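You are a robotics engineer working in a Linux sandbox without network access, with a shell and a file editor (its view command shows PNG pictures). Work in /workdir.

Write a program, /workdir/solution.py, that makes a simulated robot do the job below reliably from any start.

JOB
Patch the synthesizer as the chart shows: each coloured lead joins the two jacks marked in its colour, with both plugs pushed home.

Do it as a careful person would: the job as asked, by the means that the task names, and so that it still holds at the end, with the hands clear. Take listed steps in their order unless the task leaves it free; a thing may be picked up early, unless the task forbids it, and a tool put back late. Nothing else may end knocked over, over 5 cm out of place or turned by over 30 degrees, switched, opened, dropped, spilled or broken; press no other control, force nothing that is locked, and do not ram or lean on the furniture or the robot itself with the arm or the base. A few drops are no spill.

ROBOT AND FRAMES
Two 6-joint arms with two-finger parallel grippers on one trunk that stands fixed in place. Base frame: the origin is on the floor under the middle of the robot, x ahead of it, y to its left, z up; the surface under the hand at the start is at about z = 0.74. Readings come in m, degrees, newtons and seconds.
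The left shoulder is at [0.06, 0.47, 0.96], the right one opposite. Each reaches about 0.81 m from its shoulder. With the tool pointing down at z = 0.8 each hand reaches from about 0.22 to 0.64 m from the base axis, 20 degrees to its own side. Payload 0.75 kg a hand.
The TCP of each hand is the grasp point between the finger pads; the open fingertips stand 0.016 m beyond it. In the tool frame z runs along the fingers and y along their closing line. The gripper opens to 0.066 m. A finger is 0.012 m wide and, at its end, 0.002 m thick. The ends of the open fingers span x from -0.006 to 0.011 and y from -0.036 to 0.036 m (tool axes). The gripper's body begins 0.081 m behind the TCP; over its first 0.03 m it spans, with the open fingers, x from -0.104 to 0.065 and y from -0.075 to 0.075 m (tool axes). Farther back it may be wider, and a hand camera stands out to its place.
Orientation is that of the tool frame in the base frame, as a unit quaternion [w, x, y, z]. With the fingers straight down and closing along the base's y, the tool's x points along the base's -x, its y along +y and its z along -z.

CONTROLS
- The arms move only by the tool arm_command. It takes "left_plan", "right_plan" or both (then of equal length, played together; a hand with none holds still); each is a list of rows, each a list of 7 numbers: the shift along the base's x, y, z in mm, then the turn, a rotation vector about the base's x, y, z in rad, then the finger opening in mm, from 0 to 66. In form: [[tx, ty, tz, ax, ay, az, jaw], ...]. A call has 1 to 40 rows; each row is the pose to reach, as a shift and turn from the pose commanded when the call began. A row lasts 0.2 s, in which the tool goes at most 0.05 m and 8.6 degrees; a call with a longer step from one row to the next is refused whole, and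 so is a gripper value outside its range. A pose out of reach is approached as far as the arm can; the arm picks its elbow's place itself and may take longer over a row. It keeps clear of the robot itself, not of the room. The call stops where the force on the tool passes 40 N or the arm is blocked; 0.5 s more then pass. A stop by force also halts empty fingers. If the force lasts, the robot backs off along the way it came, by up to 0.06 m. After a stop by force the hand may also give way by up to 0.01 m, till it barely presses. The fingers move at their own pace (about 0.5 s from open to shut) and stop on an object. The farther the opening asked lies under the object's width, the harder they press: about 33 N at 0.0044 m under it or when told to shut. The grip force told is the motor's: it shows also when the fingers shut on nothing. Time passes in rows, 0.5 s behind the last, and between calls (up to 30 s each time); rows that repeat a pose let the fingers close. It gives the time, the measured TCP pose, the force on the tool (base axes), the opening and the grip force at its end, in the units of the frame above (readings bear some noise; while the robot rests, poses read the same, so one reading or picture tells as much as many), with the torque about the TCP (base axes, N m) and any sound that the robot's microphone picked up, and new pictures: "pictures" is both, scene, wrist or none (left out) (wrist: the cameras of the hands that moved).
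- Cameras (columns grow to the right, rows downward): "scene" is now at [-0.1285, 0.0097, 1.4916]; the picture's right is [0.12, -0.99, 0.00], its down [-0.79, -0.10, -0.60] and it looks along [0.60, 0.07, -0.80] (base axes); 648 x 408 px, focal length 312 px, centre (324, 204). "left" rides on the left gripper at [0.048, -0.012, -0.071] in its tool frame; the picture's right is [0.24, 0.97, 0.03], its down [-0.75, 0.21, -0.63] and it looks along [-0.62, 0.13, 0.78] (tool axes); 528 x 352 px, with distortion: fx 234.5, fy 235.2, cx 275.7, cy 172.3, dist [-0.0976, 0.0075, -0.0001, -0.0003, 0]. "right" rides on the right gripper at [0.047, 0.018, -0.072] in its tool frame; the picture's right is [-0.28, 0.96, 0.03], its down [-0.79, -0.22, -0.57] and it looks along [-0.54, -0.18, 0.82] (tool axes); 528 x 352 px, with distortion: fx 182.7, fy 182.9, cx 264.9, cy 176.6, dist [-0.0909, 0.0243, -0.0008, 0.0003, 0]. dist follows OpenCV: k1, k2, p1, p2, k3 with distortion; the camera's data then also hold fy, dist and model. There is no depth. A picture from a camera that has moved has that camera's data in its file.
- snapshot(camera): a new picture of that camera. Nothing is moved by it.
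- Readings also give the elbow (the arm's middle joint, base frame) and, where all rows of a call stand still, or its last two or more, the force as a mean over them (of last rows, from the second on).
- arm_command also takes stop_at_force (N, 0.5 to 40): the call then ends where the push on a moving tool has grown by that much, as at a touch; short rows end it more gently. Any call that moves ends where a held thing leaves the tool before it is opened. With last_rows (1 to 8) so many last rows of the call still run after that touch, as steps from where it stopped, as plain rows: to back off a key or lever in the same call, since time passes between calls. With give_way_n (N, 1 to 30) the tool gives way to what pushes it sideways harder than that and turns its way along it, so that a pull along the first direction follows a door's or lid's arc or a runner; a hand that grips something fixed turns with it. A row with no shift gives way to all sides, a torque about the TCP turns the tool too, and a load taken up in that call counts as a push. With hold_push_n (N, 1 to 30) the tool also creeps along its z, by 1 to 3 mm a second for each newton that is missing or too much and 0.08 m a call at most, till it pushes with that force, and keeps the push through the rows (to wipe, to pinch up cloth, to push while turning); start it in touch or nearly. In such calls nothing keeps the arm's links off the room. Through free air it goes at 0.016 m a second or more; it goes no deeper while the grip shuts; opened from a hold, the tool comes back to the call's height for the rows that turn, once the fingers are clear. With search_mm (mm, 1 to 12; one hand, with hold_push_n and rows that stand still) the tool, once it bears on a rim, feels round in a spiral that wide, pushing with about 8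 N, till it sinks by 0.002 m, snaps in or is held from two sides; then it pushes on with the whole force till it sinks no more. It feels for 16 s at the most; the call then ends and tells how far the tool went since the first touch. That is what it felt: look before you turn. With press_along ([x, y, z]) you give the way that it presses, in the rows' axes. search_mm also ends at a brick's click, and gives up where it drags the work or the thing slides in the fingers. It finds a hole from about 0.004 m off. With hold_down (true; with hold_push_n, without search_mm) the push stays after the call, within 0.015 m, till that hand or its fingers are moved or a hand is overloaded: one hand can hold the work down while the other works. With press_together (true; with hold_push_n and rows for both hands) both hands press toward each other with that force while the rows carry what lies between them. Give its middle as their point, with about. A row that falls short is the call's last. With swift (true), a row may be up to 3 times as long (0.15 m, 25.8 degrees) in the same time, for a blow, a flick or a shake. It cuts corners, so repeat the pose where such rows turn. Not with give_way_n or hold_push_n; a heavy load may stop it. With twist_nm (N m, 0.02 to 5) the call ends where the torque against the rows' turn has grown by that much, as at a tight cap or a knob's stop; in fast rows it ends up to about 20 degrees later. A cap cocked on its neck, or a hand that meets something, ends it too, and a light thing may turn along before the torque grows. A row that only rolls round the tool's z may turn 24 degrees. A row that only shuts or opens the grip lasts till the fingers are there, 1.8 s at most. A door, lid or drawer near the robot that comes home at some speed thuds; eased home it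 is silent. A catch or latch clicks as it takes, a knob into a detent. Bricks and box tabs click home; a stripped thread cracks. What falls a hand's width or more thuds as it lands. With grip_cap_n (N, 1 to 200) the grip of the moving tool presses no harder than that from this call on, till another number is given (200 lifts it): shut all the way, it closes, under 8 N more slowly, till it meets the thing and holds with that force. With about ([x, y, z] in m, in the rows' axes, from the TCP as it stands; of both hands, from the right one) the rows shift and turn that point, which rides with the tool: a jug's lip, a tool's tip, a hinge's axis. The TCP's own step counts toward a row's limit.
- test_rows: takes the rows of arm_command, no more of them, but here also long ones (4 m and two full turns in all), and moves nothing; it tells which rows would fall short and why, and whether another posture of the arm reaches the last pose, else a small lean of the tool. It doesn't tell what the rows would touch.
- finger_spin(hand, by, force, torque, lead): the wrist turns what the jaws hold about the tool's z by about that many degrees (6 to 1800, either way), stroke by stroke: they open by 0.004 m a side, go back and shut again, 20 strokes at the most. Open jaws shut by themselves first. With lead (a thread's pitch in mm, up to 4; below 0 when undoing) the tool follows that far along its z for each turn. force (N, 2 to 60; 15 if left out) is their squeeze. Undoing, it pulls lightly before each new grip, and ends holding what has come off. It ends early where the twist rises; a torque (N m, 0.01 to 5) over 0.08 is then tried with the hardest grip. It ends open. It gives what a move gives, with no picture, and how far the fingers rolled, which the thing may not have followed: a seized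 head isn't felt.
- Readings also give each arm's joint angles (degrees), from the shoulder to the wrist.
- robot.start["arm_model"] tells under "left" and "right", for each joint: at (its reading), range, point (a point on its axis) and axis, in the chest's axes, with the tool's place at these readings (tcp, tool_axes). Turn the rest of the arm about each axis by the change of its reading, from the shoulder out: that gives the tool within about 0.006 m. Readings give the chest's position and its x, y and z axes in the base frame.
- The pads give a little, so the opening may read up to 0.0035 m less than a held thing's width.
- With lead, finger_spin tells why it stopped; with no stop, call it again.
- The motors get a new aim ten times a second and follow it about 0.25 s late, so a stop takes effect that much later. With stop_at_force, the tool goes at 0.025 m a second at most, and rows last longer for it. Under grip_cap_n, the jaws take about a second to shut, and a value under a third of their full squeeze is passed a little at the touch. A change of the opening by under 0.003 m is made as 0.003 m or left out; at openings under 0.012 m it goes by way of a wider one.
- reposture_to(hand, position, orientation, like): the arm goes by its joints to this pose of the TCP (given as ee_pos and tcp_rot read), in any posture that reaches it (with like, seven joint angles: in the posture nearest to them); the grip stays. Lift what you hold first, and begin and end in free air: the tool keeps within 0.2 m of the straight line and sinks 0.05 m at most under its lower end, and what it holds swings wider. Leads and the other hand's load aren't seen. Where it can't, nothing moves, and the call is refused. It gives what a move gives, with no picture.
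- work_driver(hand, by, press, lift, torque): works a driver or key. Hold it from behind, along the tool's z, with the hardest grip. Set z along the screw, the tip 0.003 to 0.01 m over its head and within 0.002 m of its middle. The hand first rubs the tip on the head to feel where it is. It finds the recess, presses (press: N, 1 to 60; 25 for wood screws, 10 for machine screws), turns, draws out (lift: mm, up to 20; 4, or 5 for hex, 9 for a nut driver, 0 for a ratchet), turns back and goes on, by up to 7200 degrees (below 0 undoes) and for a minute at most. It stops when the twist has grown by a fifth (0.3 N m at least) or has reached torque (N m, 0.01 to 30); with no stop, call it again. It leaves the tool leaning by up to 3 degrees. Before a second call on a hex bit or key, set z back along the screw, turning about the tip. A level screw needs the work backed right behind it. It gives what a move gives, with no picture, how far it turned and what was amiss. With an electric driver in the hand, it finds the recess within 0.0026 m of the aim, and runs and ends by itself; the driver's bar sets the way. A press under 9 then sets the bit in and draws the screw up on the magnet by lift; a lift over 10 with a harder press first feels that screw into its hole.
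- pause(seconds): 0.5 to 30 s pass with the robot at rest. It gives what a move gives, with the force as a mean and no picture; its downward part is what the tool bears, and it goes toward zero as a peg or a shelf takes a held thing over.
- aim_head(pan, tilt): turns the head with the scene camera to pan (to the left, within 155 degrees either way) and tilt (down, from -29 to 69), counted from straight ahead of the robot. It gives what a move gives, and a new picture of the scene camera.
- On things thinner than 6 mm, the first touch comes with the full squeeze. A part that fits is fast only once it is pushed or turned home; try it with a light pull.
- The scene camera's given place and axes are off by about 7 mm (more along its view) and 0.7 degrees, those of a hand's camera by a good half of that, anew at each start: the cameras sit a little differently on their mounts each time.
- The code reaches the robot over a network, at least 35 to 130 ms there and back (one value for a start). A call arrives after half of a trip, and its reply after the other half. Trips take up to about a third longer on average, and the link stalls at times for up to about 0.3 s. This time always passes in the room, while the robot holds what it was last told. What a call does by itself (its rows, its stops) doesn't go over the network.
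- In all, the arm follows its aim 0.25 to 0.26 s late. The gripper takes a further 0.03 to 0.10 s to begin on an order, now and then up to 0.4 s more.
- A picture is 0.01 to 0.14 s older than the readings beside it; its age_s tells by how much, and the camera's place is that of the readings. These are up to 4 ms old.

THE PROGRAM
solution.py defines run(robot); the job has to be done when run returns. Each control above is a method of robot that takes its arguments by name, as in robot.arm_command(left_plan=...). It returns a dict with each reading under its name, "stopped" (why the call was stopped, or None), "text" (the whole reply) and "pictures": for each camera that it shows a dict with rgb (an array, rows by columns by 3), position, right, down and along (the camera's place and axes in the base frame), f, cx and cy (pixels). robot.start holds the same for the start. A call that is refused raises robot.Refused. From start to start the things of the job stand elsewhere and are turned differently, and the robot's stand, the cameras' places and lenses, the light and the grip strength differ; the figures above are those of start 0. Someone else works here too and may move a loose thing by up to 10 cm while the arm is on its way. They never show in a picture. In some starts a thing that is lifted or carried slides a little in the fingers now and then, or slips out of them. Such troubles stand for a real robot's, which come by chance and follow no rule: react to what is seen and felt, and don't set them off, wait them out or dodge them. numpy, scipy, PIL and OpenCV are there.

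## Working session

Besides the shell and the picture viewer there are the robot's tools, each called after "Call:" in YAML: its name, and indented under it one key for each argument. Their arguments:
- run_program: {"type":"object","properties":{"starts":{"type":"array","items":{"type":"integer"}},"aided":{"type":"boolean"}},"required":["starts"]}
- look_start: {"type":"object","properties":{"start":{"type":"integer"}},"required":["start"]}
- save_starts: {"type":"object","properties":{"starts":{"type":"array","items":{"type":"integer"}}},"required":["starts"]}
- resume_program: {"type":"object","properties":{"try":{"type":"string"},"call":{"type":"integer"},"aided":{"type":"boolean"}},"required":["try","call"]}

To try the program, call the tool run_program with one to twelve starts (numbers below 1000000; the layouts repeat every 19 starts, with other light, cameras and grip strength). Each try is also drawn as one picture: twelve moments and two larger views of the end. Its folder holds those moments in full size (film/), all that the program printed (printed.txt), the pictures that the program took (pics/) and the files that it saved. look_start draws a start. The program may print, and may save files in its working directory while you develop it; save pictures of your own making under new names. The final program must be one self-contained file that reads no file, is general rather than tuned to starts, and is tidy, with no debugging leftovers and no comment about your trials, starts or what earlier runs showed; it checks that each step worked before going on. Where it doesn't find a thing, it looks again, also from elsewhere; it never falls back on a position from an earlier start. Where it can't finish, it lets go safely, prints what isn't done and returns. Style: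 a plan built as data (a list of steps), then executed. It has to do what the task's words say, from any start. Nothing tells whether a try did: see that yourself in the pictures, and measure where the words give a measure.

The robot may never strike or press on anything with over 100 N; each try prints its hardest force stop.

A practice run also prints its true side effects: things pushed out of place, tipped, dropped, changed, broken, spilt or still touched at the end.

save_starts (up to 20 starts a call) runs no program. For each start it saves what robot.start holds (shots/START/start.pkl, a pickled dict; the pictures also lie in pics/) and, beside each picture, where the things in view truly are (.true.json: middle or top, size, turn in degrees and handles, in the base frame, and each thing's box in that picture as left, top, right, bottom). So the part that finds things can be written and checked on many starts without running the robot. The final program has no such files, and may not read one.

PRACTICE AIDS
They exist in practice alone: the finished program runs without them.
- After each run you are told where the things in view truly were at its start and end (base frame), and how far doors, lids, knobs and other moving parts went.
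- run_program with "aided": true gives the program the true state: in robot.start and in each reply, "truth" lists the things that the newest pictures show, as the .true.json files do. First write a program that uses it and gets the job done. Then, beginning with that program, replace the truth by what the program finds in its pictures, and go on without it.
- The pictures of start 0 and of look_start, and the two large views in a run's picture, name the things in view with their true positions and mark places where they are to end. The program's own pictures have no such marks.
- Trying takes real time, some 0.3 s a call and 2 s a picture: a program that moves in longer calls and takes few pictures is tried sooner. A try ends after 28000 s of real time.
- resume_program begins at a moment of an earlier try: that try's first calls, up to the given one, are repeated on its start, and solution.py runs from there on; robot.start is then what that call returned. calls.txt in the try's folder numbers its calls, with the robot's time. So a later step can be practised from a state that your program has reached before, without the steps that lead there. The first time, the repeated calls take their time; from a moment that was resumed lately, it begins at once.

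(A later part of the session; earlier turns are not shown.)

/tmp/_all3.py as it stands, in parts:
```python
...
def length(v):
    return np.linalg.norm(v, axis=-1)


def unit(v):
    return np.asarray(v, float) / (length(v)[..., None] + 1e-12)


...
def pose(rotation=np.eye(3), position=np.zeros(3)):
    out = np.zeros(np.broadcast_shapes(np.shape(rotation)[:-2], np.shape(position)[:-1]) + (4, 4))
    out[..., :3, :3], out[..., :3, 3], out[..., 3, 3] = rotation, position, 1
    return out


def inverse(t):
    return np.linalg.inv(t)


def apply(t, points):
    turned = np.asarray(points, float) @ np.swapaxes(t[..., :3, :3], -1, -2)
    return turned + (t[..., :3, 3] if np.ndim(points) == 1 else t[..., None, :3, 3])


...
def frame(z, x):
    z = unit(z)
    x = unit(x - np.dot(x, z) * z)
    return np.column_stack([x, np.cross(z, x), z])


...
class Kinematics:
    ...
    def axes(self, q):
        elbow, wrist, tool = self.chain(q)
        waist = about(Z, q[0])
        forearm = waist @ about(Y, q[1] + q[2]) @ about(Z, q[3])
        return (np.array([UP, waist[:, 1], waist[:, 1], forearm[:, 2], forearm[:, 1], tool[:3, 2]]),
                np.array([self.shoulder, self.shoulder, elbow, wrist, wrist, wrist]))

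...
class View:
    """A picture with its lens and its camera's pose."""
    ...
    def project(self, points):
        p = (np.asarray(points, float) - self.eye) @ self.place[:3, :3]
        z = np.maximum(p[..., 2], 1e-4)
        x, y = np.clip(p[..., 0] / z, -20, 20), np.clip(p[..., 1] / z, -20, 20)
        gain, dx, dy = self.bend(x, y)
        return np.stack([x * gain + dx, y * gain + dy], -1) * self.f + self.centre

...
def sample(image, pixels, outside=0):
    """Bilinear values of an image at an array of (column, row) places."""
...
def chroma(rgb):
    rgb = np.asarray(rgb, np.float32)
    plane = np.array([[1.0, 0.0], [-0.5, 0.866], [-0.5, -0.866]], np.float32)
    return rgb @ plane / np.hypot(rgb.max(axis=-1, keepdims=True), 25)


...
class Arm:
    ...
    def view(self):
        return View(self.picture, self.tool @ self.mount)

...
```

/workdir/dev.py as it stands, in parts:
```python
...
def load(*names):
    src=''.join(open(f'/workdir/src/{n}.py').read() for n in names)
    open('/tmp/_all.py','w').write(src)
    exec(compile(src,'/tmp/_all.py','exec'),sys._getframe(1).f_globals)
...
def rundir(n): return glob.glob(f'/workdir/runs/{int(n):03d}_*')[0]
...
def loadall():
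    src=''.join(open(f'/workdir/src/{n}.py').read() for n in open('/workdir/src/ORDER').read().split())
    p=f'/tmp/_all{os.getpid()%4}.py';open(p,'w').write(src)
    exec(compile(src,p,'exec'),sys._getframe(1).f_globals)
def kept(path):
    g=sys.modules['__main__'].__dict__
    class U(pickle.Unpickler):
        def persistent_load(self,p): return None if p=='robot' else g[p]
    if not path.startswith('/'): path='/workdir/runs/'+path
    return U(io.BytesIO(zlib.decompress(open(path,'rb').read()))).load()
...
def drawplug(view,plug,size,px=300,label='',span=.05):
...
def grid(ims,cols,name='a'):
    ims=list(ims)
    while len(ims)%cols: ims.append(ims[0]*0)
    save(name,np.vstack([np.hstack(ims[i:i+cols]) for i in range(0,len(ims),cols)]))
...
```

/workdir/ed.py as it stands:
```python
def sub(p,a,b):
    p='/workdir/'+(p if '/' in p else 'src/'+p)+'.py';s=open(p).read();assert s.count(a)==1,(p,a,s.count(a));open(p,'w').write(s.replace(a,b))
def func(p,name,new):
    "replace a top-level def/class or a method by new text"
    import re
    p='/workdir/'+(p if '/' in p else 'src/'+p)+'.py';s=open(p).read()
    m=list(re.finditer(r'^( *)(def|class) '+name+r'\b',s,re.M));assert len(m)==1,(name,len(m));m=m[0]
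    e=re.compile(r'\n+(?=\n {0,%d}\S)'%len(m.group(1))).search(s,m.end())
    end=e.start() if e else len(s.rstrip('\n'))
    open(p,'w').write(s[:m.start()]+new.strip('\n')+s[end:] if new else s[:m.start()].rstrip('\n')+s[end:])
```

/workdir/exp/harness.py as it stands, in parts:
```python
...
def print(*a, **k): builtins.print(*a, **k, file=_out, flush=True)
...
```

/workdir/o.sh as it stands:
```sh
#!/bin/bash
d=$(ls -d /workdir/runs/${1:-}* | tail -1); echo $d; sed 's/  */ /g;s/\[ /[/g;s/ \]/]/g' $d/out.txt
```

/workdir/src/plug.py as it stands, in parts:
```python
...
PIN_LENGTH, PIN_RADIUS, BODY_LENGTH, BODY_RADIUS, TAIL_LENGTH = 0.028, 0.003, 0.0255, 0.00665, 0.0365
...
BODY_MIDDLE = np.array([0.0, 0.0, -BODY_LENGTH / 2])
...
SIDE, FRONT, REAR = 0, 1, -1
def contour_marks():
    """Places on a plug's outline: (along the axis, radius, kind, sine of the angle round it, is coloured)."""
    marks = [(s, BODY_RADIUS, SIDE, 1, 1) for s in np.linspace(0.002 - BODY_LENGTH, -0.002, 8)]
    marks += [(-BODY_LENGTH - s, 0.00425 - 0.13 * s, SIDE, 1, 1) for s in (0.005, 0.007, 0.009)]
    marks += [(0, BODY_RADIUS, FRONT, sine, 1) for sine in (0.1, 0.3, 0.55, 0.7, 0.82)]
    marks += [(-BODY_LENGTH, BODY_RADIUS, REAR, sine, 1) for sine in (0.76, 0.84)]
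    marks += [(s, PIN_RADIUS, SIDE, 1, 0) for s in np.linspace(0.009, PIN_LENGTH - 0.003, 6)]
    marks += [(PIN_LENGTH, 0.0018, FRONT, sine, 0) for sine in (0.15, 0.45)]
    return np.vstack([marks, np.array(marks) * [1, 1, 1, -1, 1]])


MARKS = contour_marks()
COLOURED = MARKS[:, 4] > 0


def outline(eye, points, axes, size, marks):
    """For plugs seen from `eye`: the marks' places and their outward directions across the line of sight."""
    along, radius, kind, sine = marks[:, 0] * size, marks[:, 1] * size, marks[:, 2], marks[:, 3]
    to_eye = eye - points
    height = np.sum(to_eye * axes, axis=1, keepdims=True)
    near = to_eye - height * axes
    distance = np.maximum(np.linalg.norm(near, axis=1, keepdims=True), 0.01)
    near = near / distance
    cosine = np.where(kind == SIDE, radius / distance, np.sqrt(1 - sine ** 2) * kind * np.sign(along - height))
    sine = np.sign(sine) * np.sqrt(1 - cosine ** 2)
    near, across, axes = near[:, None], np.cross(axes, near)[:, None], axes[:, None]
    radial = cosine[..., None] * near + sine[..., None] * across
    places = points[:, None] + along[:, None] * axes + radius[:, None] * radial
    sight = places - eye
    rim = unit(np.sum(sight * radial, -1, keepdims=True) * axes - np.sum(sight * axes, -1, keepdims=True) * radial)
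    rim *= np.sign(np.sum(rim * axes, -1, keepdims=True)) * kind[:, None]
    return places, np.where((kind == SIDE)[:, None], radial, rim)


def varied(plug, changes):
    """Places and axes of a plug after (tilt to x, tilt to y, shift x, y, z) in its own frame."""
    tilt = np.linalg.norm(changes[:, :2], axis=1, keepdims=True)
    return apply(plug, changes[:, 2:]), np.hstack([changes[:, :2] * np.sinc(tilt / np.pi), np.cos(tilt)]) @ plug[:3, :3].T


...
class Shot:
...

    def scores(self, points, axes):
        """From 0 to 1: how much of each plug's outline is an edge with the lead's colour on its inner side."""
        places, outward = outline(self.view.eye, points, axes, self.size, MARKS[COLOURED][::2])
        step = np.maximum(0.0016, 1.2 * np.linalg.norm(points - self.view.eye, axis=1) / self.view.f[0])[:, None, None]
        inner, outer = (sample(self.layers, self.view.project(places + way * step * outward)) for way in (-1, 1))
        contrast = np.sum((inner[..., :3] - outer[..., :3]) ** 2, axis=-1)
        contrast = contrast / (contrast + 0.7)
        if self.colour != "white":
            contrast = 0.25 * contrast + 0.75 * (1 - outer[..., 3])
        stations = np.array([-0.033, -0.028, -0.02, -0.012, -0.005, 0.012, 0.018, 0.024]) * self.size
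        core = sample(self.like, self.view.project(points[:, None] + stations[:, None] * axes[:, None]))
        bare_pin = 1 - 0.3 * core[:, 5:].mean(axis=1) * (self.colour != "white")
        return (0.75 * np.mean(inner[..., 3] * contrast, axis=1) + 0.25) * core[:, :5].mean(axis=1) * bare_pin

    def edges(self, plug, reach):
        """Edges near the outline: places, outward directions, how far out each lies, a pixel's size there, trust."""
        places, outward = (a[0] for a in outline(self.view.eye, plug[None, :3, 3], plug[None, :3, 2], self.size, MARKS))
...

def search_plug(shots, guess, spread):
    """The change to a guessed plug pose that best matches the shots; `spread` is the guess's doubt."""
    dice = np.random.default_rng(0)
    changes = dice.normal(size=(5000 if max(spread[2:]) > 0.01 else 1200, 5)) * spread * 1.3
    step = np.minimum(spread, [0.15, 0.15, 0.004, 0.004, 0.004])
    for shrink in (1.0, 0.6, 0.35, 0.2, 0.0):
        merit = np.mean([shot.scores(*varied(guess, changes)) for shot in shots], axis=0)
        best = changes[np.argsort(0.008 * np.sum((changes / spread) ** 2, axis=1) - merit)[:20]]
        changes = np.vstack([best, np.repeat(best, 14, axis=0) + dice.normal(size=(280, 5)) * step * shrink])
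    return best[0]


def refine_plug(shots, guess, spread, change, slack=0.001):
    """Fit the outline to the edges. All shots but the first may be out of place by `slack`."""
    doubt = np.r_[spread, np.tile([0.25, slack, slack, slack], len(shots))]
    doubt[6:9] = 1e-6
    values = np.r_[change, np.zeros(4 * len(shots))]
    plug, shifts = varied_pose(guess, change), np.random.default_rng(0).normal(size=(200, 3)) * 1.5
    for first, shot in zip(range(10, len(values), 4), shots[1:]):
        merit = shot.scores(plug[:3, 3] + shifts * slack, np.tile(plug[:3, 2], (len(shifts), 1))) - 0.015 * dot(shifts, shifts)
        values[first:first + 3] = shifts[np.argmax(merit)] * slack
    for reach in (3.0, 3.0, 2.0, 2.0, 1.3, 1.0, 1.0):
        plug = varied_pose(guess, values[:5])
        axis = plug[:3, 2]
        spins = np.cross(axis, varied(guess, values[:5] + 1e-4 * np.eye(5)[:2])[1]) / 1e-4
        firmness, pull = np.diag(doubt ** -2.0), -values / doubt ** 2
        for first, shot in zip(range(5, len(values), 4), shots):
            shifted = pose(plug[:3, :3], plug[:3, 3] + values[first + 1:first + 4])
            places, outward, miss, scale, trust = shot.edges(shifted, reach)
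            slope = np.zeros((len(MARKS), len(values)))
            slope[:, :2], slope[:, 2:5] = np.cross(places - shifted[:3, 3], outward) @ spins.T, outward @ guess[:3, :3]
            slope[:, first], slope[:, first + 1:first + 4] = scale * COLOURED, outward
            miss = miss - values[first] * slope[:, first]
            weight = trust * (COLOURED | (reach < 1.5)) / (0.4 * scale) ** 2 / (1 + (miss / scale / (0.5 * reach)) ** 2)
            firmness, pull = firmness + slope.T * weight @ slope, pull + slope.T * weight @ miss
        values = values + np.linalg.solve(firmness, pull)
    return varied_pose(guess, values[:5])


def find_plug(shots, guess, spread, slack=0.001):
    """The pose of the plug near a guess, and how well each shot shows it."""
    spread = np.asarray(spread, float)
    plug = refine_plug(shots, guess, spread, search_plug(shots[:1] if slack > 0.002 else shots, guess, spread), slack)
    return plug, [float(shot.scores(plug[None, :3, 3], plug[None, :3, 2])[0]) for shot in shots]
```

```bash
cd /workdir && ./o.sh 020 | grep -v "survey_room\|rings add\|mv travel\|opt view\|opt travel\|grip . 66" | head -120; python vw.py 4 .75 20:95-120
```

```text
/workdir/runs/020_start0
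CHECKPOINT 74 
[74 t=0] PICK_UP red left
[76 t=98] rings overlook 24
[80 t=105] loose [('412 -203 745', True, 0.83), ('471 -170 745', True, 0.82)]
[80 t=105] opt plan_pick 0.4 1.40 0.00 0.00 0.00 -0.00 cpu 0.1
[80 t=105] opt plan_pick 0.3 1.39 -0.00 0.00 0.00 -0.00 cpu 0.1
[82 t=112] mv pick_up r 470 -153 786 e -0.4 0.9 1.2 F 1 0 2 o 44.2
[83 t=112] fit pick_up 0.73 d 0.3 1.1 -0.9 tilt -0.9 0.8
[84 t=113] mv pick_up r 473 -155 770 e 1.4 -0.0 0.7 F -7 -5 1 o 44.2
[85 t=113] fit pick_up 0.73 d 0.0 0.0 0.1 tilt -0.1 -0.1
[86 t=115] mv pick_up r 472 -155 768 e 0.6 0.0 1.1 F -6 -5 2 o 16.0
[87 t=116] mv pick_up r 473 -154 759 e 2.0 0.1 3.4 F 0 1 2 o 16.0
[88 t=117] grip r 0 4.8 F -4 -3 2
[88 t=117] closed held -18.2 -0.0 9.9 phi 79.2
[89 t=119] mv pick_up r 475 -153 804 e 2.6 1.3 1.0 F 7 4 -3 o 4.8
CHECKPOINT 89 
[89 t=119] HAND_OVER right red
[89 t=119] opt plan_meeting 3.9 0.43 0.16 1.17 -0.03 0.11 1.28 -0.58 0.40 cpu 0.2
[92 t=128] fit see_plug 0.78 d 1.8 2.5 -2.9 tilt -0.9 -0.9
[93 t=131] mv hand_over l 406 182 1199 e -0.4 -0.1 -0.8 F -7 5 -8 o 28.2
[94 t=131] fit see_plug 0.80 0.71 d -0.1 -1.5 -0.1 tilt 0.8 0.4
[95 t=133] mv take l 428 168 1199 e 0.6 0.7 -0.2 F -9 6 -9 o 28.2
[96 t=134] grip l 0 12.5 F -8 6 -3
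[96 t=134] closed held 8.2 0.0 23.8 phi 23.2
[97 t=135] grip r 16.0 15.7 F -3 -4 -1
[98 t=137] mv hand_over r 413 127 1156 e 0.5 1.1 -1.5 F 10 12 2 o 15.7
[99 t=138] mv hand_over r 408 113 1156 e -0.8 0.2 -1.3 F 9 11 2 o 65.9
[101 t=138] fit hand_over 0.75 0.29 d -1.2 -0.1 0.3 tilt 3.4 -1.0
CHECKPOINT 101 
[101 t=138] CATCH_OTHER_END left red
[101 t=138] opt plan_catch 22.4 0.14 1.35 cpu 0.0
[103 t=142] fit see_plug 0.81 d 0.8 1.9 -9.8 tilt -1.3 -0.0
[103 t=142] opt plan_catch 11.9 0.01 1.34 cpu 0.0
[105 t=149] fit see_plug 0.76 0.00 d -3.4 11.1 -4.6 tilt 3.6 3.0
[105 t=149] opt plan_catch 9.6 0.01 1.40 cpu 0.0
[107 t=151] fit see_plug 0.74 0.60 0.00 d -1.0 -1.5 -1.5 tilt 0.7 0.1
[109 t=152] fit see_plug 0.73 0.57 0.00 d -0.1 -0.1 -0.1 tilt -0.0 0.1
[110 t=154] mv take r 463 167 901 e -0.5 -0.3 1.9 F -7 -12 3 o 37.8
[111 t=155] grip r 0 9.6 F -6 -11 4
[112 t=156] grip r 38.0 37.8 F -4 -4 2
TROUBLE the right hand missed the plug
[112 t=156] RECOVER
CHECKPOINT 112 
[112 t=156] CATCH_OTHER_END left red
[112 t=156] opt plan_catch 22.5 -0.14 1.35 cpu 0.0
[114 t=159] fit see_plug 0.82 d 11.1 8.2 -8.9 tilt -0.0 3.9
[114 t=159] opt plan_catch 2.1 0.31 1.30 cpu 0.0
[116 t=163] fit see_plug 0.77 0.26 d -8.6 -0.5 -3.7 tilt 2.6 -0.9
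[116 t=163] opt plan_catch 8.0 -0.01 1.38 cpu 0.0
[118 t=164] fit see_plug 0.74 0.73 0.15 d -2.7 -0.2 -2.6 tilt 0.4 -0.0
[120 t=166] fit see_plug 0.73 0.73 0.14 d -0.3 -0.1 -0.2 tilt 0.3 -0.1
[121 t=168] mv take r 464 167 901 e -0.6 0.0 1.7 F -6 -10 4 o 37.8
[122 t=169] grip r 0 9.3 F -6 -9 3
[123 t=170] grip r 38.0 38.1 F -6 -10 4
TROUBLE the right hand missed the plug
[123 t=170] RECOVER
CHECKPOINT 123 
[123 t=170] CATCH_OTHER_END left red
[123 t=170] opt plan_catch 22.8 -0.14 1.35 cpu 0.0
[125 t=173] fit see_plug 0.81 d 12.2 8.7 -9.5 tilt 0.2 3.8
[125 t=173] opt plan_catch 1.8 -0.07 1.30 cpu 0.0
[127 t=179] fit see_plug 0.78 0.16 d -9.4 1.4 -3.3 tilt 1.7 -1.3
[127 t=179] opt plan_catch 8.3 0.36 1.38 cpu 0.0
[129 t=188] fit see_plug 0.73 0.25 0.15 d -3.4 2.0 -2.8 tilt 0.3 -0.1
[131 t=190] fit see_plug 0.71 0.27 0.16 d 0.5 -0.1 0.2 tilt -0.2 -0.1
[132 t=191] mv take r 463 168 900 e -0.9 -0.1 0.9 F -7 -11 3 o 38.1
[133 t=192] grip r 0 9.0 F -6 -10 4
[134 t=194] grip r 38.0 37.8 F -6 -10 4
TROUBLE the right hand missed the plug
[134 t=194] RECOVER
CHECKPOINT 134 
[134 t=194] CATCH_OTHER_END left red
[134 t=194] opt plan_catch 22.7 -0.14 1.35 cpu 0.0
[136 t=197] fit see_plug 0.83 d 10.6 8.9 -8.9 tilt 0.5 3.7
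[136 t=197] opt plan_catch 2.3 0.32 1.31 cpu 0.0
[138 t=201] fit see_plug 0.78 0.30 d -7.3 -0.5 -4.0 tilt 2.6 -0.8
[138 t=201] opt plan_catch 6.8 -0.01 1.38 cpu 0.0
[140 t=202] fit see_plug 0.71 0.70 0.12 d -3.6 -0.8 -3.7 tilt 0.8 -0.0
[142 t=204] fit see_plug 0.71 0.73 0.13 d -0.1 0.3 0.4 tilt -0.0 0.0
[143 t=206] mv take r 464 167 901 e -0.7 -0.7 0.7 F -6 -11 4 o 37.8
[144 t=207] grip r 0 9.3 F -3 -7 5
[145 t=208] grip r 38.0 38.4 F -5 -9 4
TROUBLE the right hand missed the plug
[145 t=208] RECOVER
GAVE UP red
SEATED 0
```

View /workdir/v/a.png

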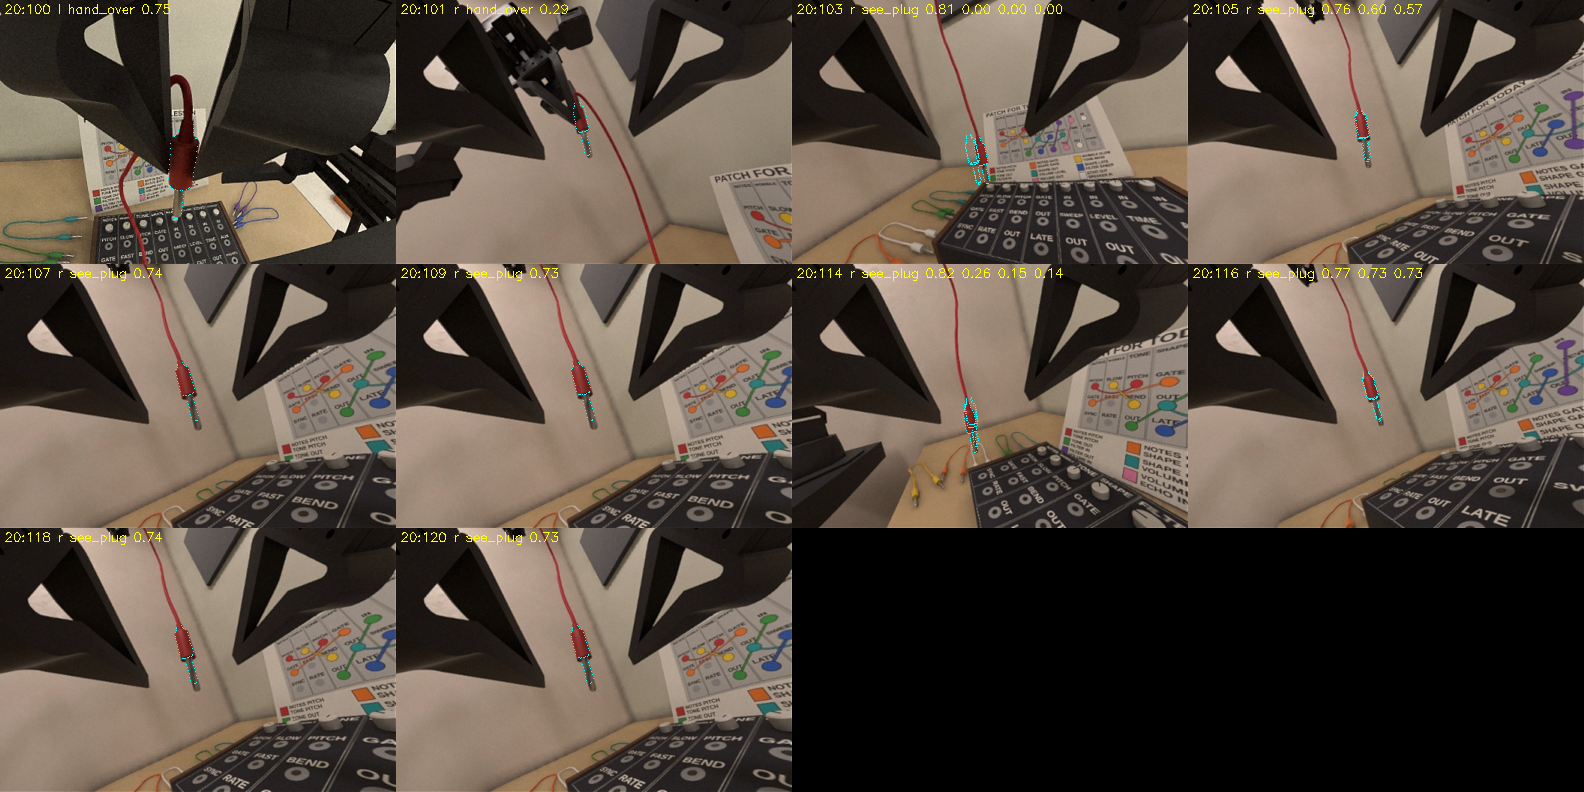

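View /workdir/start0/pics/000_scene.png

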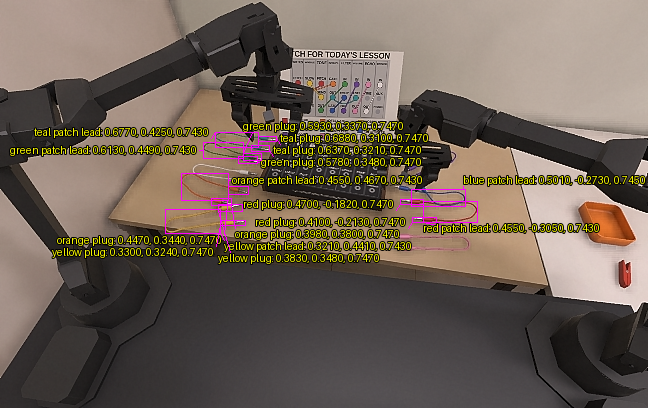

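```bash
cd /workdir && cat > t.py <<'E'
from dev import *; loadall()
V,F=pickle.load(open(rundir(20)+'/views.pkl','rb'))
for f in F:
    if f['who']!='fitted': print(f['who'],f['n'],f['plug'][:3,3],f['plug'][:3,2],np.round(f['scores'],2))
for n in V: print(n,V[n]['cam'],V[n]['place'][:3,3], V[n]['picture'].get('age_s'))
rig,plan=kept('020_start0/state_101.bin');print(rig.room.size,rig.room.panel)
for a in rig.arms: print(np.degrees(a.offset), (inverse(a.told_mount)@a.mount)[:3,3])
E
python t.py; ls runs/020_start0; cat start0/pics/000_scene.true.json 2>/dev/null | head -c 1500; ls shots | head -30; python vw.py 6 z 20:100-142
```

```text
pick_up [83] [ 0.4725 -0.1707  0.745 ] [-0.056   0.9984 -0.0084] [0.73]
pick_up [85] [ 0.4725 -0.1705  0.7451] [-0.0581  0.9983 -0.0109] [0.73]
see_plug [92] [0.4265 0.1663 1.1738] [-0.1036 -0.0499 -0.9934] [0.78]
see_plug [94, 92] [0.4258 0.165  1.1741] [-0.112  -0.0367 -0.993 ] [0.8  0.71]
hand_over [100, 101] [0.4275 0.1645 1.1732] [-0.1721 -0.0185 -0.9849] [0.75 0.29]
see_plug [103] [0.4755 0.1699 0.909 ] [ 0.0098  0.0204 -0.9997] [0.81]
see_plug [105, 103] [0.4668 0.1775 0.9137] [-0.064  -0.016  -0.9978] [0.76 0.  ]
see_plug [107, 105, 103] [0.4686 0.1778 0.9151] [-0.0711 -0.0263 -0.9971] [0.74 0.6  0.  ]
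see_plug [109, 105, 103] [0.4688 0.1778 0.9151] [-0.0721 -0.0256 -0.9971] [0.73 0.57 0.  ]
see_plug [114] [0.464  0.167  0.9081] [-0.0509  0.0458 -0.9977] [0.82]
see_plug [116, 114] [0.4681 0.1745 0.9119] [-0.0554 -0.0022 -0.9985] [0.77 0.26]
see_plug [118, 116, 114] [0.4695 0.1768 0.9144] [-0.0574 -0.0087 -0.9983] [0.74 0.73 0.15]
see_plug [120, 116, 114] [0.4697 0.1771 0.9146] [-0.0587 -0.0139 -0.9982] [0.73 0.73 0.14]
see_plug [125] [0.463  0.1666 0.9087] [-0.0522  0.0416 -0.9978] [0.81]
see_plug [127, 125] [0.4689 0.174  0.912 ] [-0.0571  0.0056 -0.9984] [0.78 0.16]
see_plug [129, 127, 125] [0.4687 0.178  0.9148] [-0.0584 -0.     -0.9983] [0.73 0.25 0.15]
see_plug [131, 127, 125] [0.4686 0.1775 0.9146] [-0.0555  0.0025 -0.9985] [0.71 0.27 0.16]
see_plug [136] [0.464  0.1678 0.9082] [-0.0542  0.0355 -0.9979] [0.83]
see_plug [138, 136] [0.4675 0.1742 0.9122] [-0.0595 -0.011  -0.9982] [0.78 0.3 ]
see_plug [140, 138, 136] [0.4699 0.1772 0.9157] [-0.065  -0.0241 -0.9976] [0.71 0.7  0.12]
see_plug [142, 138, 136] [0.4697 0.1774 0.9153] [-0.0654 -0.0231 -0.9976] [0.71 0.73 0.13]
76 scene [-0.1216  0.0108  1.4875] 0.023
78 right [ 0.401  -0.1689  0.9201] 0.03
80 right [ 0.4607 -0.2568  0.9214] 0.038
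83 right [ 0.4817 -0.1152  0.8663] 0.035
85 right [ 0.4849 -0.1155  0.8494] 0.033
92 left [0.3732 0.2812 1.2417] 0.025
94 left [0.3475 0.2119 1.2478] 0.017
100 left [0.3694 0.1959 1.248 ] 0.047
101 right [0.3666 0.0397 1.1254] 0.03
103 right [0.3181 0.0939 0.964 ] 0.024
105 right [0.4039 0.0469 0.8587] 0.03
107 right [0.4039 0.0781 0.8657] 0.035
109 right [0.404  0.0781 0.8652] 0.043
114 right [ 0.4427 -0.002   0.9621] 0.045
116 right [0.3914 0.0449 0.8608] 0.018
118 right [0.4042 0.0746 0.864 ] 0.022
120 right [0.4045 0.0748 0.8641] 0.031
125 right [ 0.4417 -0.0029  0.9582] 0.032
127 right [0.3498 0.0778 0.8636] 0.04
129 right [0.4062 0.0755 0.8628] 0.018
131 right [0.4065 0.0754 0.8628] 0.04
136 right [ 0.442  -0.0019  0.9596] 0.017
138 right [0.3926 0.0441 0.86  ] 0.034
140 right [0.4041 0.0741 0.8627] 0.038
142 right [0.4038 0.0744 0.8625] 0.037
1.027997822569223 [[ 0.9974  0.072   0.      0.5081]
 [-0.072   0.9974  0.      0.0909]
 [ 0.      0.      1.      0.7972]
 [ 0.      0.      0.      1.    ]]
[ 0.6496  0.027   0.4113  1.4382  2.7459 -0.01  ] [-0.0021 -0.0012  0.0058]
[ 1.7193  0.1374  0.0248 -1.8223 -2.2627 -0.4494] [-0.0047 -0.0034 -0.002 ]
calls.txt
film
film.png
log.pkl
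out.txt
pics
printed.txt
solution.py
state_101.bin
state_112.bin
state_123.bin
state_134.bin
state_74.bin
state_89.bin
views.pkl
0
1
10
11
12
13
14
15
16
17
18
2
3
4
5
6
7
8
9
```

View /workdir/v/a.png

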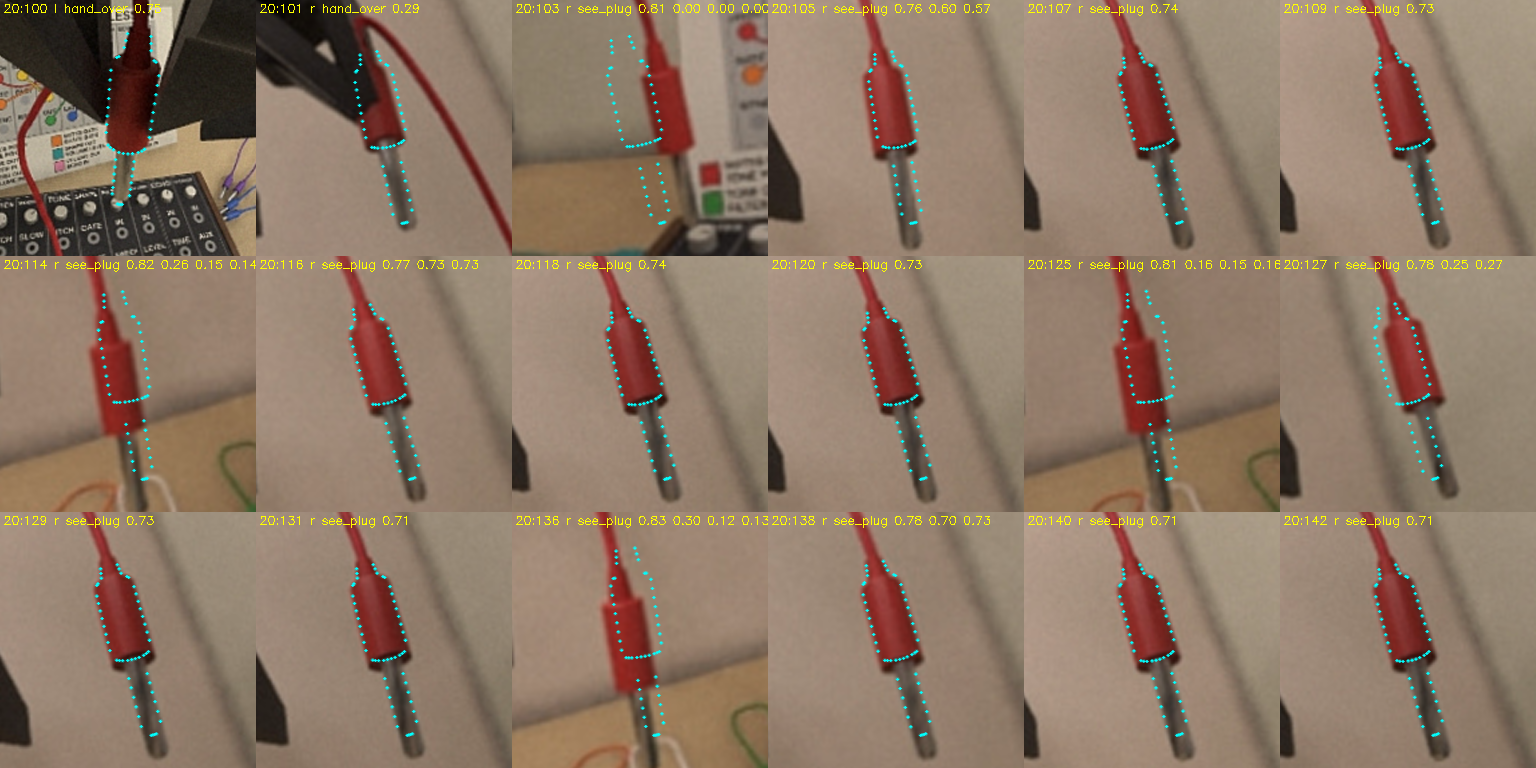

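```bash
cd /workdir && python - <<'E'
from ed import *
sub('plug','''    cosine = np.where(kind == SIDE, radius / distance, np.sqrt(1 - sine ** 2) * kind * np.sign(along - height))
''','''    near_rim = (kind * (along - height) > 0) | ((along == 0) & (np.abs(sine) < 0.5))
    cosine = np.where(kind == SIDE, radius / distance, np.sqrt(1 - sine ** 2) * np.where(near_rim, 1, -1))
''')
sub('plug',"for sine in (0.1, 0.3, 0.55, 0.7, 0.82)]","for sine in (0.1, 0.3, 0.62, 0.72, 0.82)]")
sub('plug','''COLOURED = MARKS[:, 4] > 0
''','''COLOURED, TIP = MARKS[:, 4] > 0, MARKS[:, 0] == PIN_LENGTH
''')
func('plug','scores','''    def scores(self, points, axes):
        """From 0 to 1: how much of each plug's outline is an edge, with the lead's colour inside the body."""
        some = np.r_[0:len(MARKS) // 2:2, len(MARKS) // 2 + 1:len(MARKS):2]
        places, outward = outline(self.view.eye, points, axes, self.size, MARKS[some])
        step = np.maximum(0.0016, 1.2 * length(points - self.view.eye) / self.view.f[0])[:, None, None]
        inner, outer = (sample(self.layers, self.view.project(places + way * step * outward)) for way in (-1, 1))
        contrast = np.sum((inner[..., :3] - outer[..., :3]) ** 2, axis=-1)
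        contrast = contrast / (contrast + 0.7)
        pin = 0.84 + 0.1 * contrast[:, ~(COLOURED | TIP)[some]].mean(axis=1) + 0.1 * contrast[:, TIP[some]].mean(axis=1)
        stations = np.array([-0.033, -0.028, -0.02, -0.012, -0.005, 0.012, 0.018, 0.024]) * self.size
        core = sample(self.like, self.view.project(points[:, None] + stations[:, None] * axes[:, None]))
        if self.colour != "white":
            contrast = 0.25 * contrast + 0.75 * (1 - outer[..., 3])
            pin *= 1 - 0.3 * core[:, 5:].mean(axis=1)
        body = (inner[..., 3] * contrast)[:, COLOURED[some]].mean(axis=1)
        return (0.75 * body + 0.25) * core[:, :5].mean(axis=1) * pin''')
sub('plug',"(COLOURED | (reach < 1.5))","(COLOURED | TIP | (reach < 1.5))")
E
cat >> dev.py <<'E'
def views(run):
    "({n: View}, entries, fits, rig) of a run"
    g=sys.modules['__main__'].__dict__;run=str(run)
    d=rundir(run) if run.isdigit() else '/workdir/runs/%03d_start%s'%(int(run.split('_')[0]),run.split('_')[1])
    V,F=pickle.load(open(d+'/views.pkl','rb'))
    class L(dict):
        def __missing__(s,n): e=V[n];s[n]=g['View']({**e['picture'],'rgb':cv2.imdecode(e['picture']['rgb'],1)},e['place']);return s[n]
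    rig=kept(sorted(glob.glob(d+'/state_*'),key=lambda p:int(p.split('_')[-1][:-4]))[0])[0];W=L()
    def shot(n,colour=None):
        c=V[n]['cam'];return g['Shot'](W[n],rig.head_tint if c=='scene' else rig.arms[c=='right'].tint,colour or V[n]['colour'],rig.room.size)
    return shot,V,F,rig
E
cat > t.py <<'E'
from dev import *; loadall()
ims=[]
for run,ns,tri in ((20,[103,105,107,114,116,118,125,127,129,140],[114,127,129]),(19,None,None)):
    shot,V,F,rig=views(run)
    if ns is None: ns=[n for n in V if n>101][:8];tri=ns[-3:]
    g0=[f for f in F if f['n'][0]==ns[0]][0]['guess']
    p,s=find_plug([shot(n) for n in tri],g0,[0.15, 0.15, 0.025, 0.025, 0.015]);print('tri',p[:3,3],p[:3,2],s)
    for n in ns:
        p,s=find_plug([shot(n)],g0,[0.15, 0.15, 0.025, 0.025, 0.015]);print(n,p[:3,3],p[:3,2],s,shot(n).view.eye)
        ims.append(drawplug(shot(n).view,p,rig.room.size,256,str(n)))
grid(ims,6)
E
python t.py
```

```text
tri [0.4644 0.1693 0.9073] [-0.049   0.0166 -0.9987] [0.855133593082428, 0.5871738791465759, 0.5816769003868103]
103 [0.475  0.1697 0.9092] [ 0.0107  0.0199 -0.9997] [0.8067100644111633] [0.3181 0.0939 0.964 ]
105 [0.4626 0.1691 0.9068] [-0.0411  0.0315 -0.9987] [0.708773672580719] [0.4039 0.0469 0.8587]
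107 [0.4628 0.1692 0.9068] [-0.0372  0.0354 -0.9987] [0.7157096266746521] [0.4039 0.0781 0.8657]
114 [0.4641 0.167  0.908 ] [-0.0516  0.0463 -0.9976] [0.839878261089325] [ 0.4427 -0.002   0.9621]
116 [0.4736 0.1838 0.915 ] [ 0.0812  0.2303 -0.9697] [0.7526623010635376] [0.3914 0.0449 0.8608]
118 [0.4676 0.1742 0.9104] [ 0.0081  0.0973 -0.9952] [0.695768415927887] [0.4042 0.0746 0.864 ]
125 [0.4631 0.1671 0.9085] [-0.0549  0.0341 -0.9979] [0.8458982706069946] [ 0.4417 -0.0029  0.9582]
127 [0.4658 0.1715 0.9076] [ 0.0936  0.1267 -0.9875] [0.7470675706863403] [0.3498 0.0778 0.8636]
129 [0.4649 0.1721 0.9074] [ 0.035  0.157 -0.987] [0.68730229139328] [0.4062 0.0755 0.8628]
140 [0.4661 0.1716 0.9079] [ 0.0414  0.1526 -0.9874] [0.7019090056419373] [0.4041 0.0741 0.8627]
tri [0.4787 0.1405 0.8586] [ 0.0024  0.1696 -0.9855] [0.7208796739578247, 0.13683411478996277, 3.300185653642984e-07]
104 [0.4757 0.151  0.854 ] [-0.0147  0.1411 -0.9899] [0.7129379510879517] [ 0.3765 -0.0295  0.8061]
106 [0.4783 0.1372 0.8533] [ 0.0041  0.0897 -0.996 ] [0.673846423625946] [ 0.3765 -0.0293  0.8062]
108 [0.4768 0.131  0.8532] [-0.0251  0.027  -0.9993] [0.6658446192741394] [ 0.3765 -0.0293  0.8062]
110 [0.476  0.1327 0.8537] [-0.0276  0.0698 -0.9972] [0.6645759344100952] [0.4454 0.0424 0.8128]
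112 [0.4778 0.1372 0.8591] [-0.0641 -0.0467 -0.9968] [0.7132385969161987] [0.4458 0.0427 0.8122]
114 [0.4761 0.1327 0.8536] [-0.0301  0.0681 -0.9972] [0.6710513830184937] [0.4458 0.0427 0.8122]
121 [0.4581 0.1094 0.866 ] [ 0.0064  0.1835 -0.983 ] [0.6885969638824463] [ 0.3694 -0.0358  0.8089]
123 [0.4634 0.0929 0.8583] [-0.0222  0.0169 -0.9996] [0.21523845195770264] [ 0.3694 -0.0356  0.8087]
```

View /workdir/v/a.png

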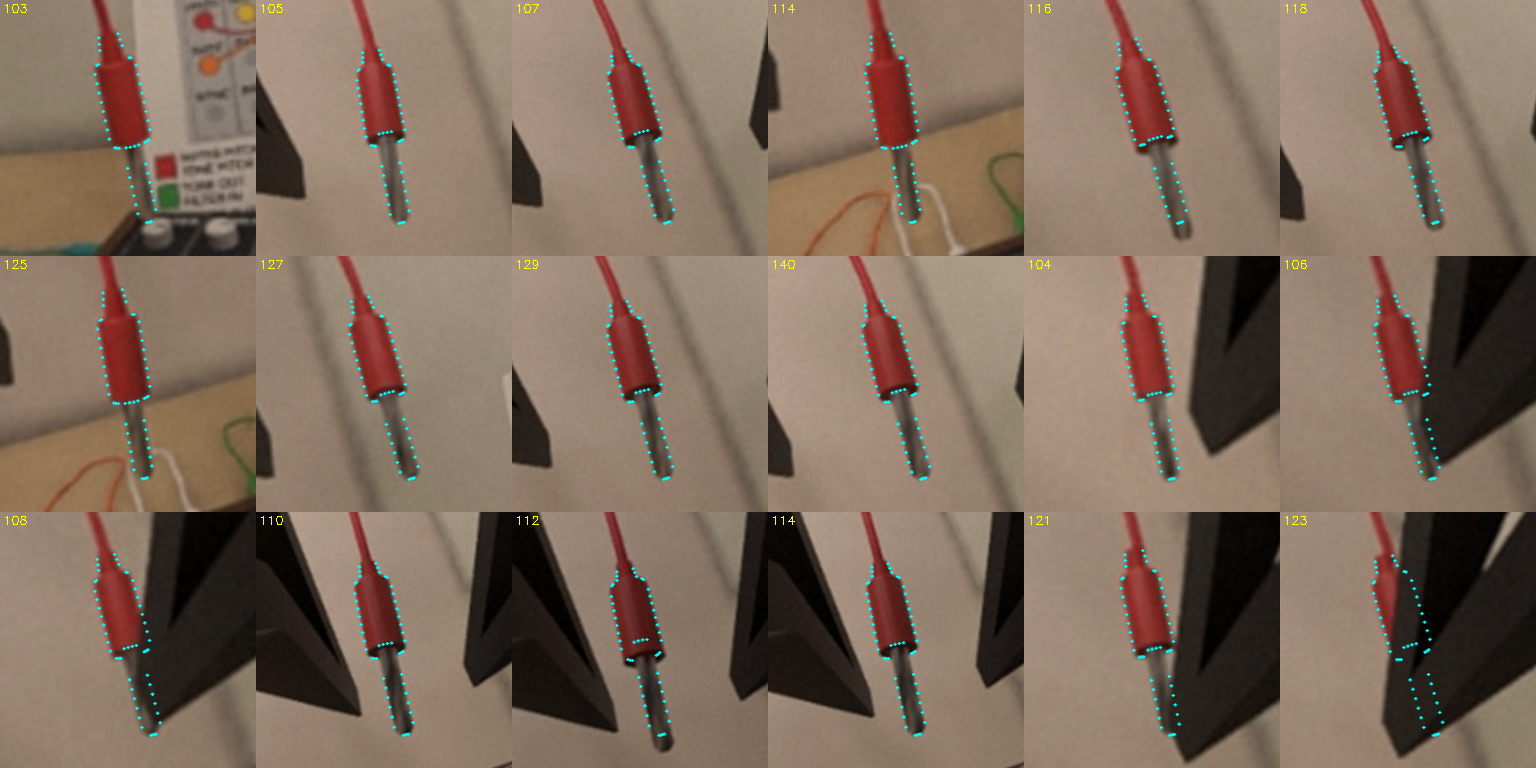

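```bash
cd /workdir && python - <<'E'
from ed import *
sub('plug','''        some = np.r_[0:len(MARKS) // 2:2, len(MARKS) // 2 + 1:len(MARKS):2]
''','''        some = (np.arange(len(MARKS)) % 2 == 1) & ((MARKS[:, 0] != 0) | (np.abs(MARKS[:, 3]) > 0.5))
''')
func('plug','search_plug','''def search_plug(shots, guess, spread):
    """The change to a guessed plug pose that best matches the shots; `spread` is the guess's doubt."""
    dice, eye = np.random.default_rng(0), apply(inverse(guess), shots[0].view.eye)
    changes = dice.normal(size=(5000 if max(spread[2:]) > 0.01 else 1200, 5)) * spread * 1.3
    step = np.minimum(spread, [0.2, 0.2, 0.003, 0.003, 0.003])
    for shrink in (1.0, 0.6, 0.4, 0.3, 0.2, 0.15, 0.0):
        merit = np.mean([shot.scores(*varied(guess, changes)) for shot in shots], axis=0)
        best = changes[np.argsort(0.008 * np.sum((changes / spread) ** 2, axis=1) - merit)[:20]]
        changes = np.repeat(best, 14, axis=0) + dice.normal(size=(280, 5)) * step * shrink
        changes[:, 2:] += unit(changes[:, 2:] - eye) * dice.normal(size=(280, 1)) * min(spread[2:]) * shrink * 1.5
        changes = np.vstack([best, changes])
    return best[0]''')
E
python t.py
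```

```text
tri [0.4644 0.1693 0.9073] [-0.0491  0.0164 -0.9987] [0.8424858450889587, 0.5274578332901001, 0.5323001742362976]
103 [0.4753 0.1698 0.9091] [ 0.0071  0.0185 -0.9998] [0.7982361912727356] [0.3181 0.0939 0.964 ]
105 [0.4702 0.1848 0.9154] [ 0.05    0.2307 -0.9717] [0.7354344129562378] [0.4039 0.0469 0.8587]
107 [0.4671 0.1756 0.9126] [-0.0653 -0.014  -0.9978] [0.7172732949256897] [0.4039 0.0781 0.8657]
114 [0.4641 0.1672 0.9079] [-0.0517  0.0428 -0.9977] [0.8245700597763062] [ 0.4427 -0.002   0.9621]
116 [0.4737 0.1839 0.9151] [ 0.0808  0.2316 -0.9694] [0.7651916742324829] [0.3914 0.0449 0.8608]
118 [0.4671 0.1734 0.9099] [ 0.0006  0.0834 -0.9965] [0.6955820322036743] [0.4042 0.0746 0.864 ]
125 [0.4631 0.1671 0.9086] [-0.0523  0.0432 -0.9977] [0.8352175354957581] [ 0.4417 -0.0029  0.9582]
127 [0.4775 0.181  0.9152] [ 0.1475  0.1723 -0.9739] [0.7590239644050598] [0.3498 0.0778 0.8636]
129 [0.4635 0.1698 0.907 ] [-0.0299  0.0442 -0.9986] [0.6618901491165161] [0.4062 0.0755 0.8628]
140 [0.4672 0.1732 0.9101] [-0.001   0.0808 -0.9967] [0.7060615420341492] [0.4041 0.0741 0.8627]
tri [0.478  0.1379 0.8598] [-0.0658 -0.0543 -0.9964] [0.7352600693702698, 0.14999881386756897, 2.8655387040998903e-07]
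104 [0.4756 0.151  0.8539] [-0.0076  0.1537 -0.9881] [0.6639165878295898] [ 0.3765 -0.0295  0.8061]
106 [0.4783 0.1372 0.8533] [ 0.0091  0.0992 -0.995 ] [0.6168873906135559] [ 0.3765 -0.0293  0.8062]
108 [0.4888 0.1504 0.8651] [-0.1677 -0.1962 -0.9661] [0.740042507648468] [ 0.3765 -0.0293  0.8062]
110 [0.4783 0.1388 0.8622] [-0.0917 -0.1308 -0.9872] [0.7360249757766724] [0.4454 0.0424 0.8128]
112 [0.4785 0.1389 0.8624] [-0.0885 -0.1328 -0.9872] [0.7408220767974854] [0.4458 0.0427 0.8122]
114 [0.4785 0.1391 0.8626] [-0.09   -0.1348 -0.9868] [0.7068008184432983] [0.4458 0.0427 0.8122]
121 [0.4565 0.1066 0.8656] [-0.0675  0.0485 -0.9965] [0.669851541519165] [ 0.3694 -0.0358  0.8089]
123 [0.4739 0.1081 0.8737] [-0.2551 -0.3105 -0.9157] [0.2678391635417938] [ 0.3694 -0.0356  0.8087]
```

```bash
cd /workdir && cat > t3.py <<'E'
from dev import *; loadall()
shot,V,F,rig=views(20)
ims=[]
for n in (116,114,100,85,78,92):
    s=shot(n);f=[f for f in F if n in f['n']][0]
    ims.append(drawplug(s.view,f['plug'],1,256))
for n in (116,114,100,85,78,92):
    s=shot(n);f=[f for f in F if n in f['n']][0]
    ims.append(drawplug(View({**s.view.picture,'rgb':np.dstack([s.like*255]*3).astype(np.uint8)},s.view.place),f['plug'],1,256))
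grid(ims,6)
s=shot(116);f=[f for f in F if 116 in f['n']][0]
c=s.view.project(apply(f['plug'],BODY_MIDDLE)).round().astype(int)
for d in range(-12,13):
    p=s.image[c[1],c[0]+d];print(d,p.round(),chroma(p*s.tint.gain).round(2),s.like[c[1],c[0]+d].round(2))
E
python t3.py
```

```text
-12 [153. 132. 115.] [0.11 0.07] 0.0
-11 [153. 131. 114.] [0.12 0.07] 0.0
-10 [152. 126. 110.] [0.14 0.06] 0.0
-9 [144. 110.  95.] [0.22 0.06] 0.0
-8 [128.  80.  68.] [0.36 0.06] 0.02
-7 [113.  51.  42.] [0.53 0.05] 0.73
-6 [112.  39.  33.] [0.63 0.04] 0.9
-5 [119.  38.  32.] [0.66 0.03] 0.93
-4 [125.  40.  34.] [0.66 0.03] 0.93
-3 [131.  43.  38.] [0.65 0.02] 0.93
-2 [138.  49.  44.] [0.62 0.01] 0.93
-1 [144.  55.  51.] [0.59 0.01] 0.91
0 [148.  58.  54.] [0.57 0.01] 0.89
1 [151.  60.  56.] [0.57 0.01] 0.89
2 [153.  59.  55.] [0.58 0.01] 0.9
3 [152.  55.  50.] [0.61 0.01] 0.92
4 [148.  48.  43.] [0.65 0.02] 0.94
5 [142.  44.  39.] [0.67 0.02] 0.94
6 [138.  48.  42.] [0.63 0.03] 0.91
7 [141.  67.  58.] [0.5  0.04] 0.64
8 [153.  99.  86.] [0.33 0.05] 0.01
9 [161. 124. 109.] [0.2  0.06] 0.0
10 [160. 133. 117.] [0.14 0.06] 0.0
11 [157. 134. 118.] [0.12 0.06] 0.0
12 [157. 134. 118.] [0.12 0.06] 0.0
```

View /workdir/v/a.png

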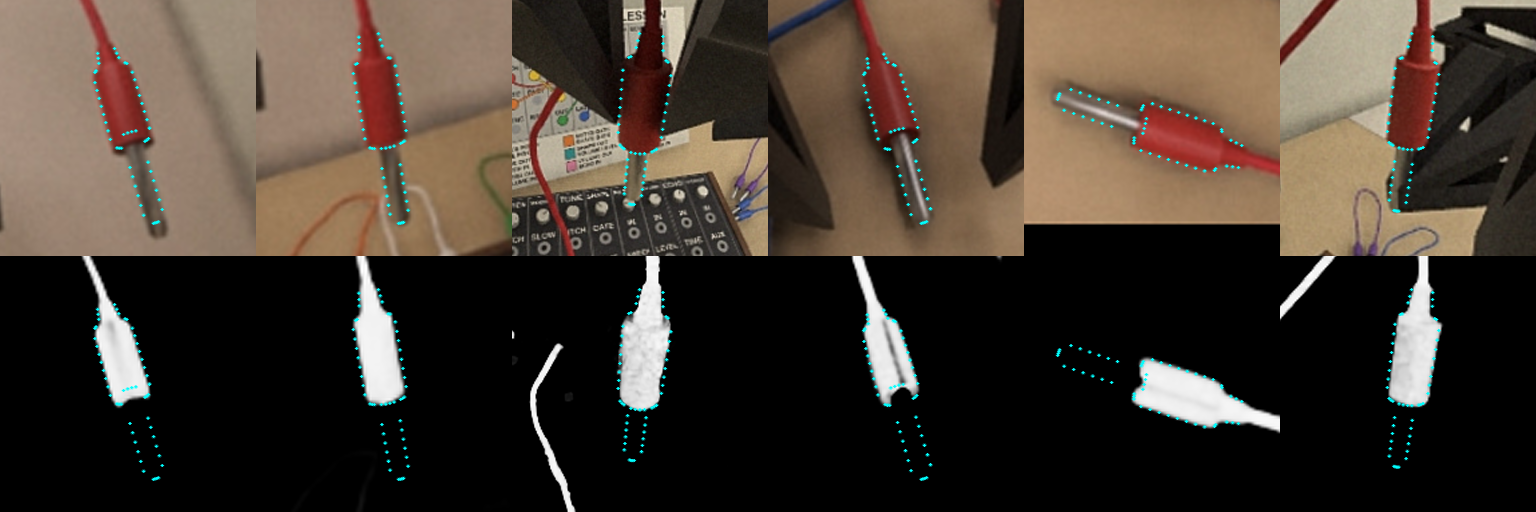

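```bash
cd /workdir && cat > t3.py <<'E'
from dev import *; loadall()
shot,V,F,rig=views(20)
np.set_printoptions(precision=2)
s=shot(105);ims=[]
for p in (pose(frame(np.array([-0.0411,0.0315,-0.9987]),np.array([1.,0,0])),[0.4626,0.1691,0.9068]),pose(frame(np.array([0.05,0.2307,-0.9717]),np.array([1.,0,0])),[0.4702,0.1848,0.9154])):
    P,O=outline(s.view.eye,p[None,:3,3],p[None,:3,2],s.size,MARKS)
    i,o=(sample(s.layers,s.view.project(P+w*.0016*O))[0] for w in (-1,1))
    c=np.sum((i[:,:3]-o[:,:3])**2,1);c=c/(c+.7)
    print(i[:,3].reshape(2,-1)[:,:18]);print(o[:,3].reshape(2,-1)[:,:18]);print(c.reshape(2,-1)[:,18:])
    ims.append(drawplug(s.view,p,s.size,500))
grid(ims,2)
E
python t3.py
```

```text
[[0.89 0.85 0.87 0.86 0.89 0.88 0.9  0.83 0.82 0.84 0.83 0.89 0.89 0.09 0.25 0.41 0.89 0.89]
 [0.79 0.73 0.84 0.77 0.74 0.83 0.8  0.63 0.89 0.91 0.86 0.9  0.92 0.1  0.24 0.34 0.84 0.81]]
[[0.   0.   0.   0.   0.   0.   0.   0.   0.   0.   0.   0.   0.02 0.   0.   0.   0.   0.  ]
 [0.   0.   0.   0.   0.   0.   0.   0.   0.   0.   0.   0.   0.05 0.   0.   0.   0.   0.  ]]
[[0.95 0.96 0.98 0.98 0.98 0.97 0.95 0.95]
 [0.96 0.94 0.94 0.96 0.96 0.96 0.96 0.97]]
[[0.92 0.92 0.91 0.92 0.92 0.93 0.92 0.92 0.83 0.82 0.63 0.89 0.89 0.9  0.91 0.9  0.89 0.87]
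 [0.9  0.89 0.9  0.9  0.89 0.89 0.9  0.88 0.89 0.88 0.82 0.9  0.92 0.88 0.87 0.86 0.86 0.77]]
[[0.   0.   0.   0.   0.   0.   0.   0.   0.   0.   0.   0.09 0.2  0.23 0.36 0.33 0.   0.  ]
 [0.   0.   0.   0.   0.   0.   0.   0.   0.   0.   0.   0.13 0.23 0.13 0.32 0.31 0.   0.  ]]
[[0.94 0.95 0.96 0.97 0.98 0.98 0.22 0.38]
 [0.96 0.96 0.95 0.94 0.95 0.96 0.1  0.  ]]
```

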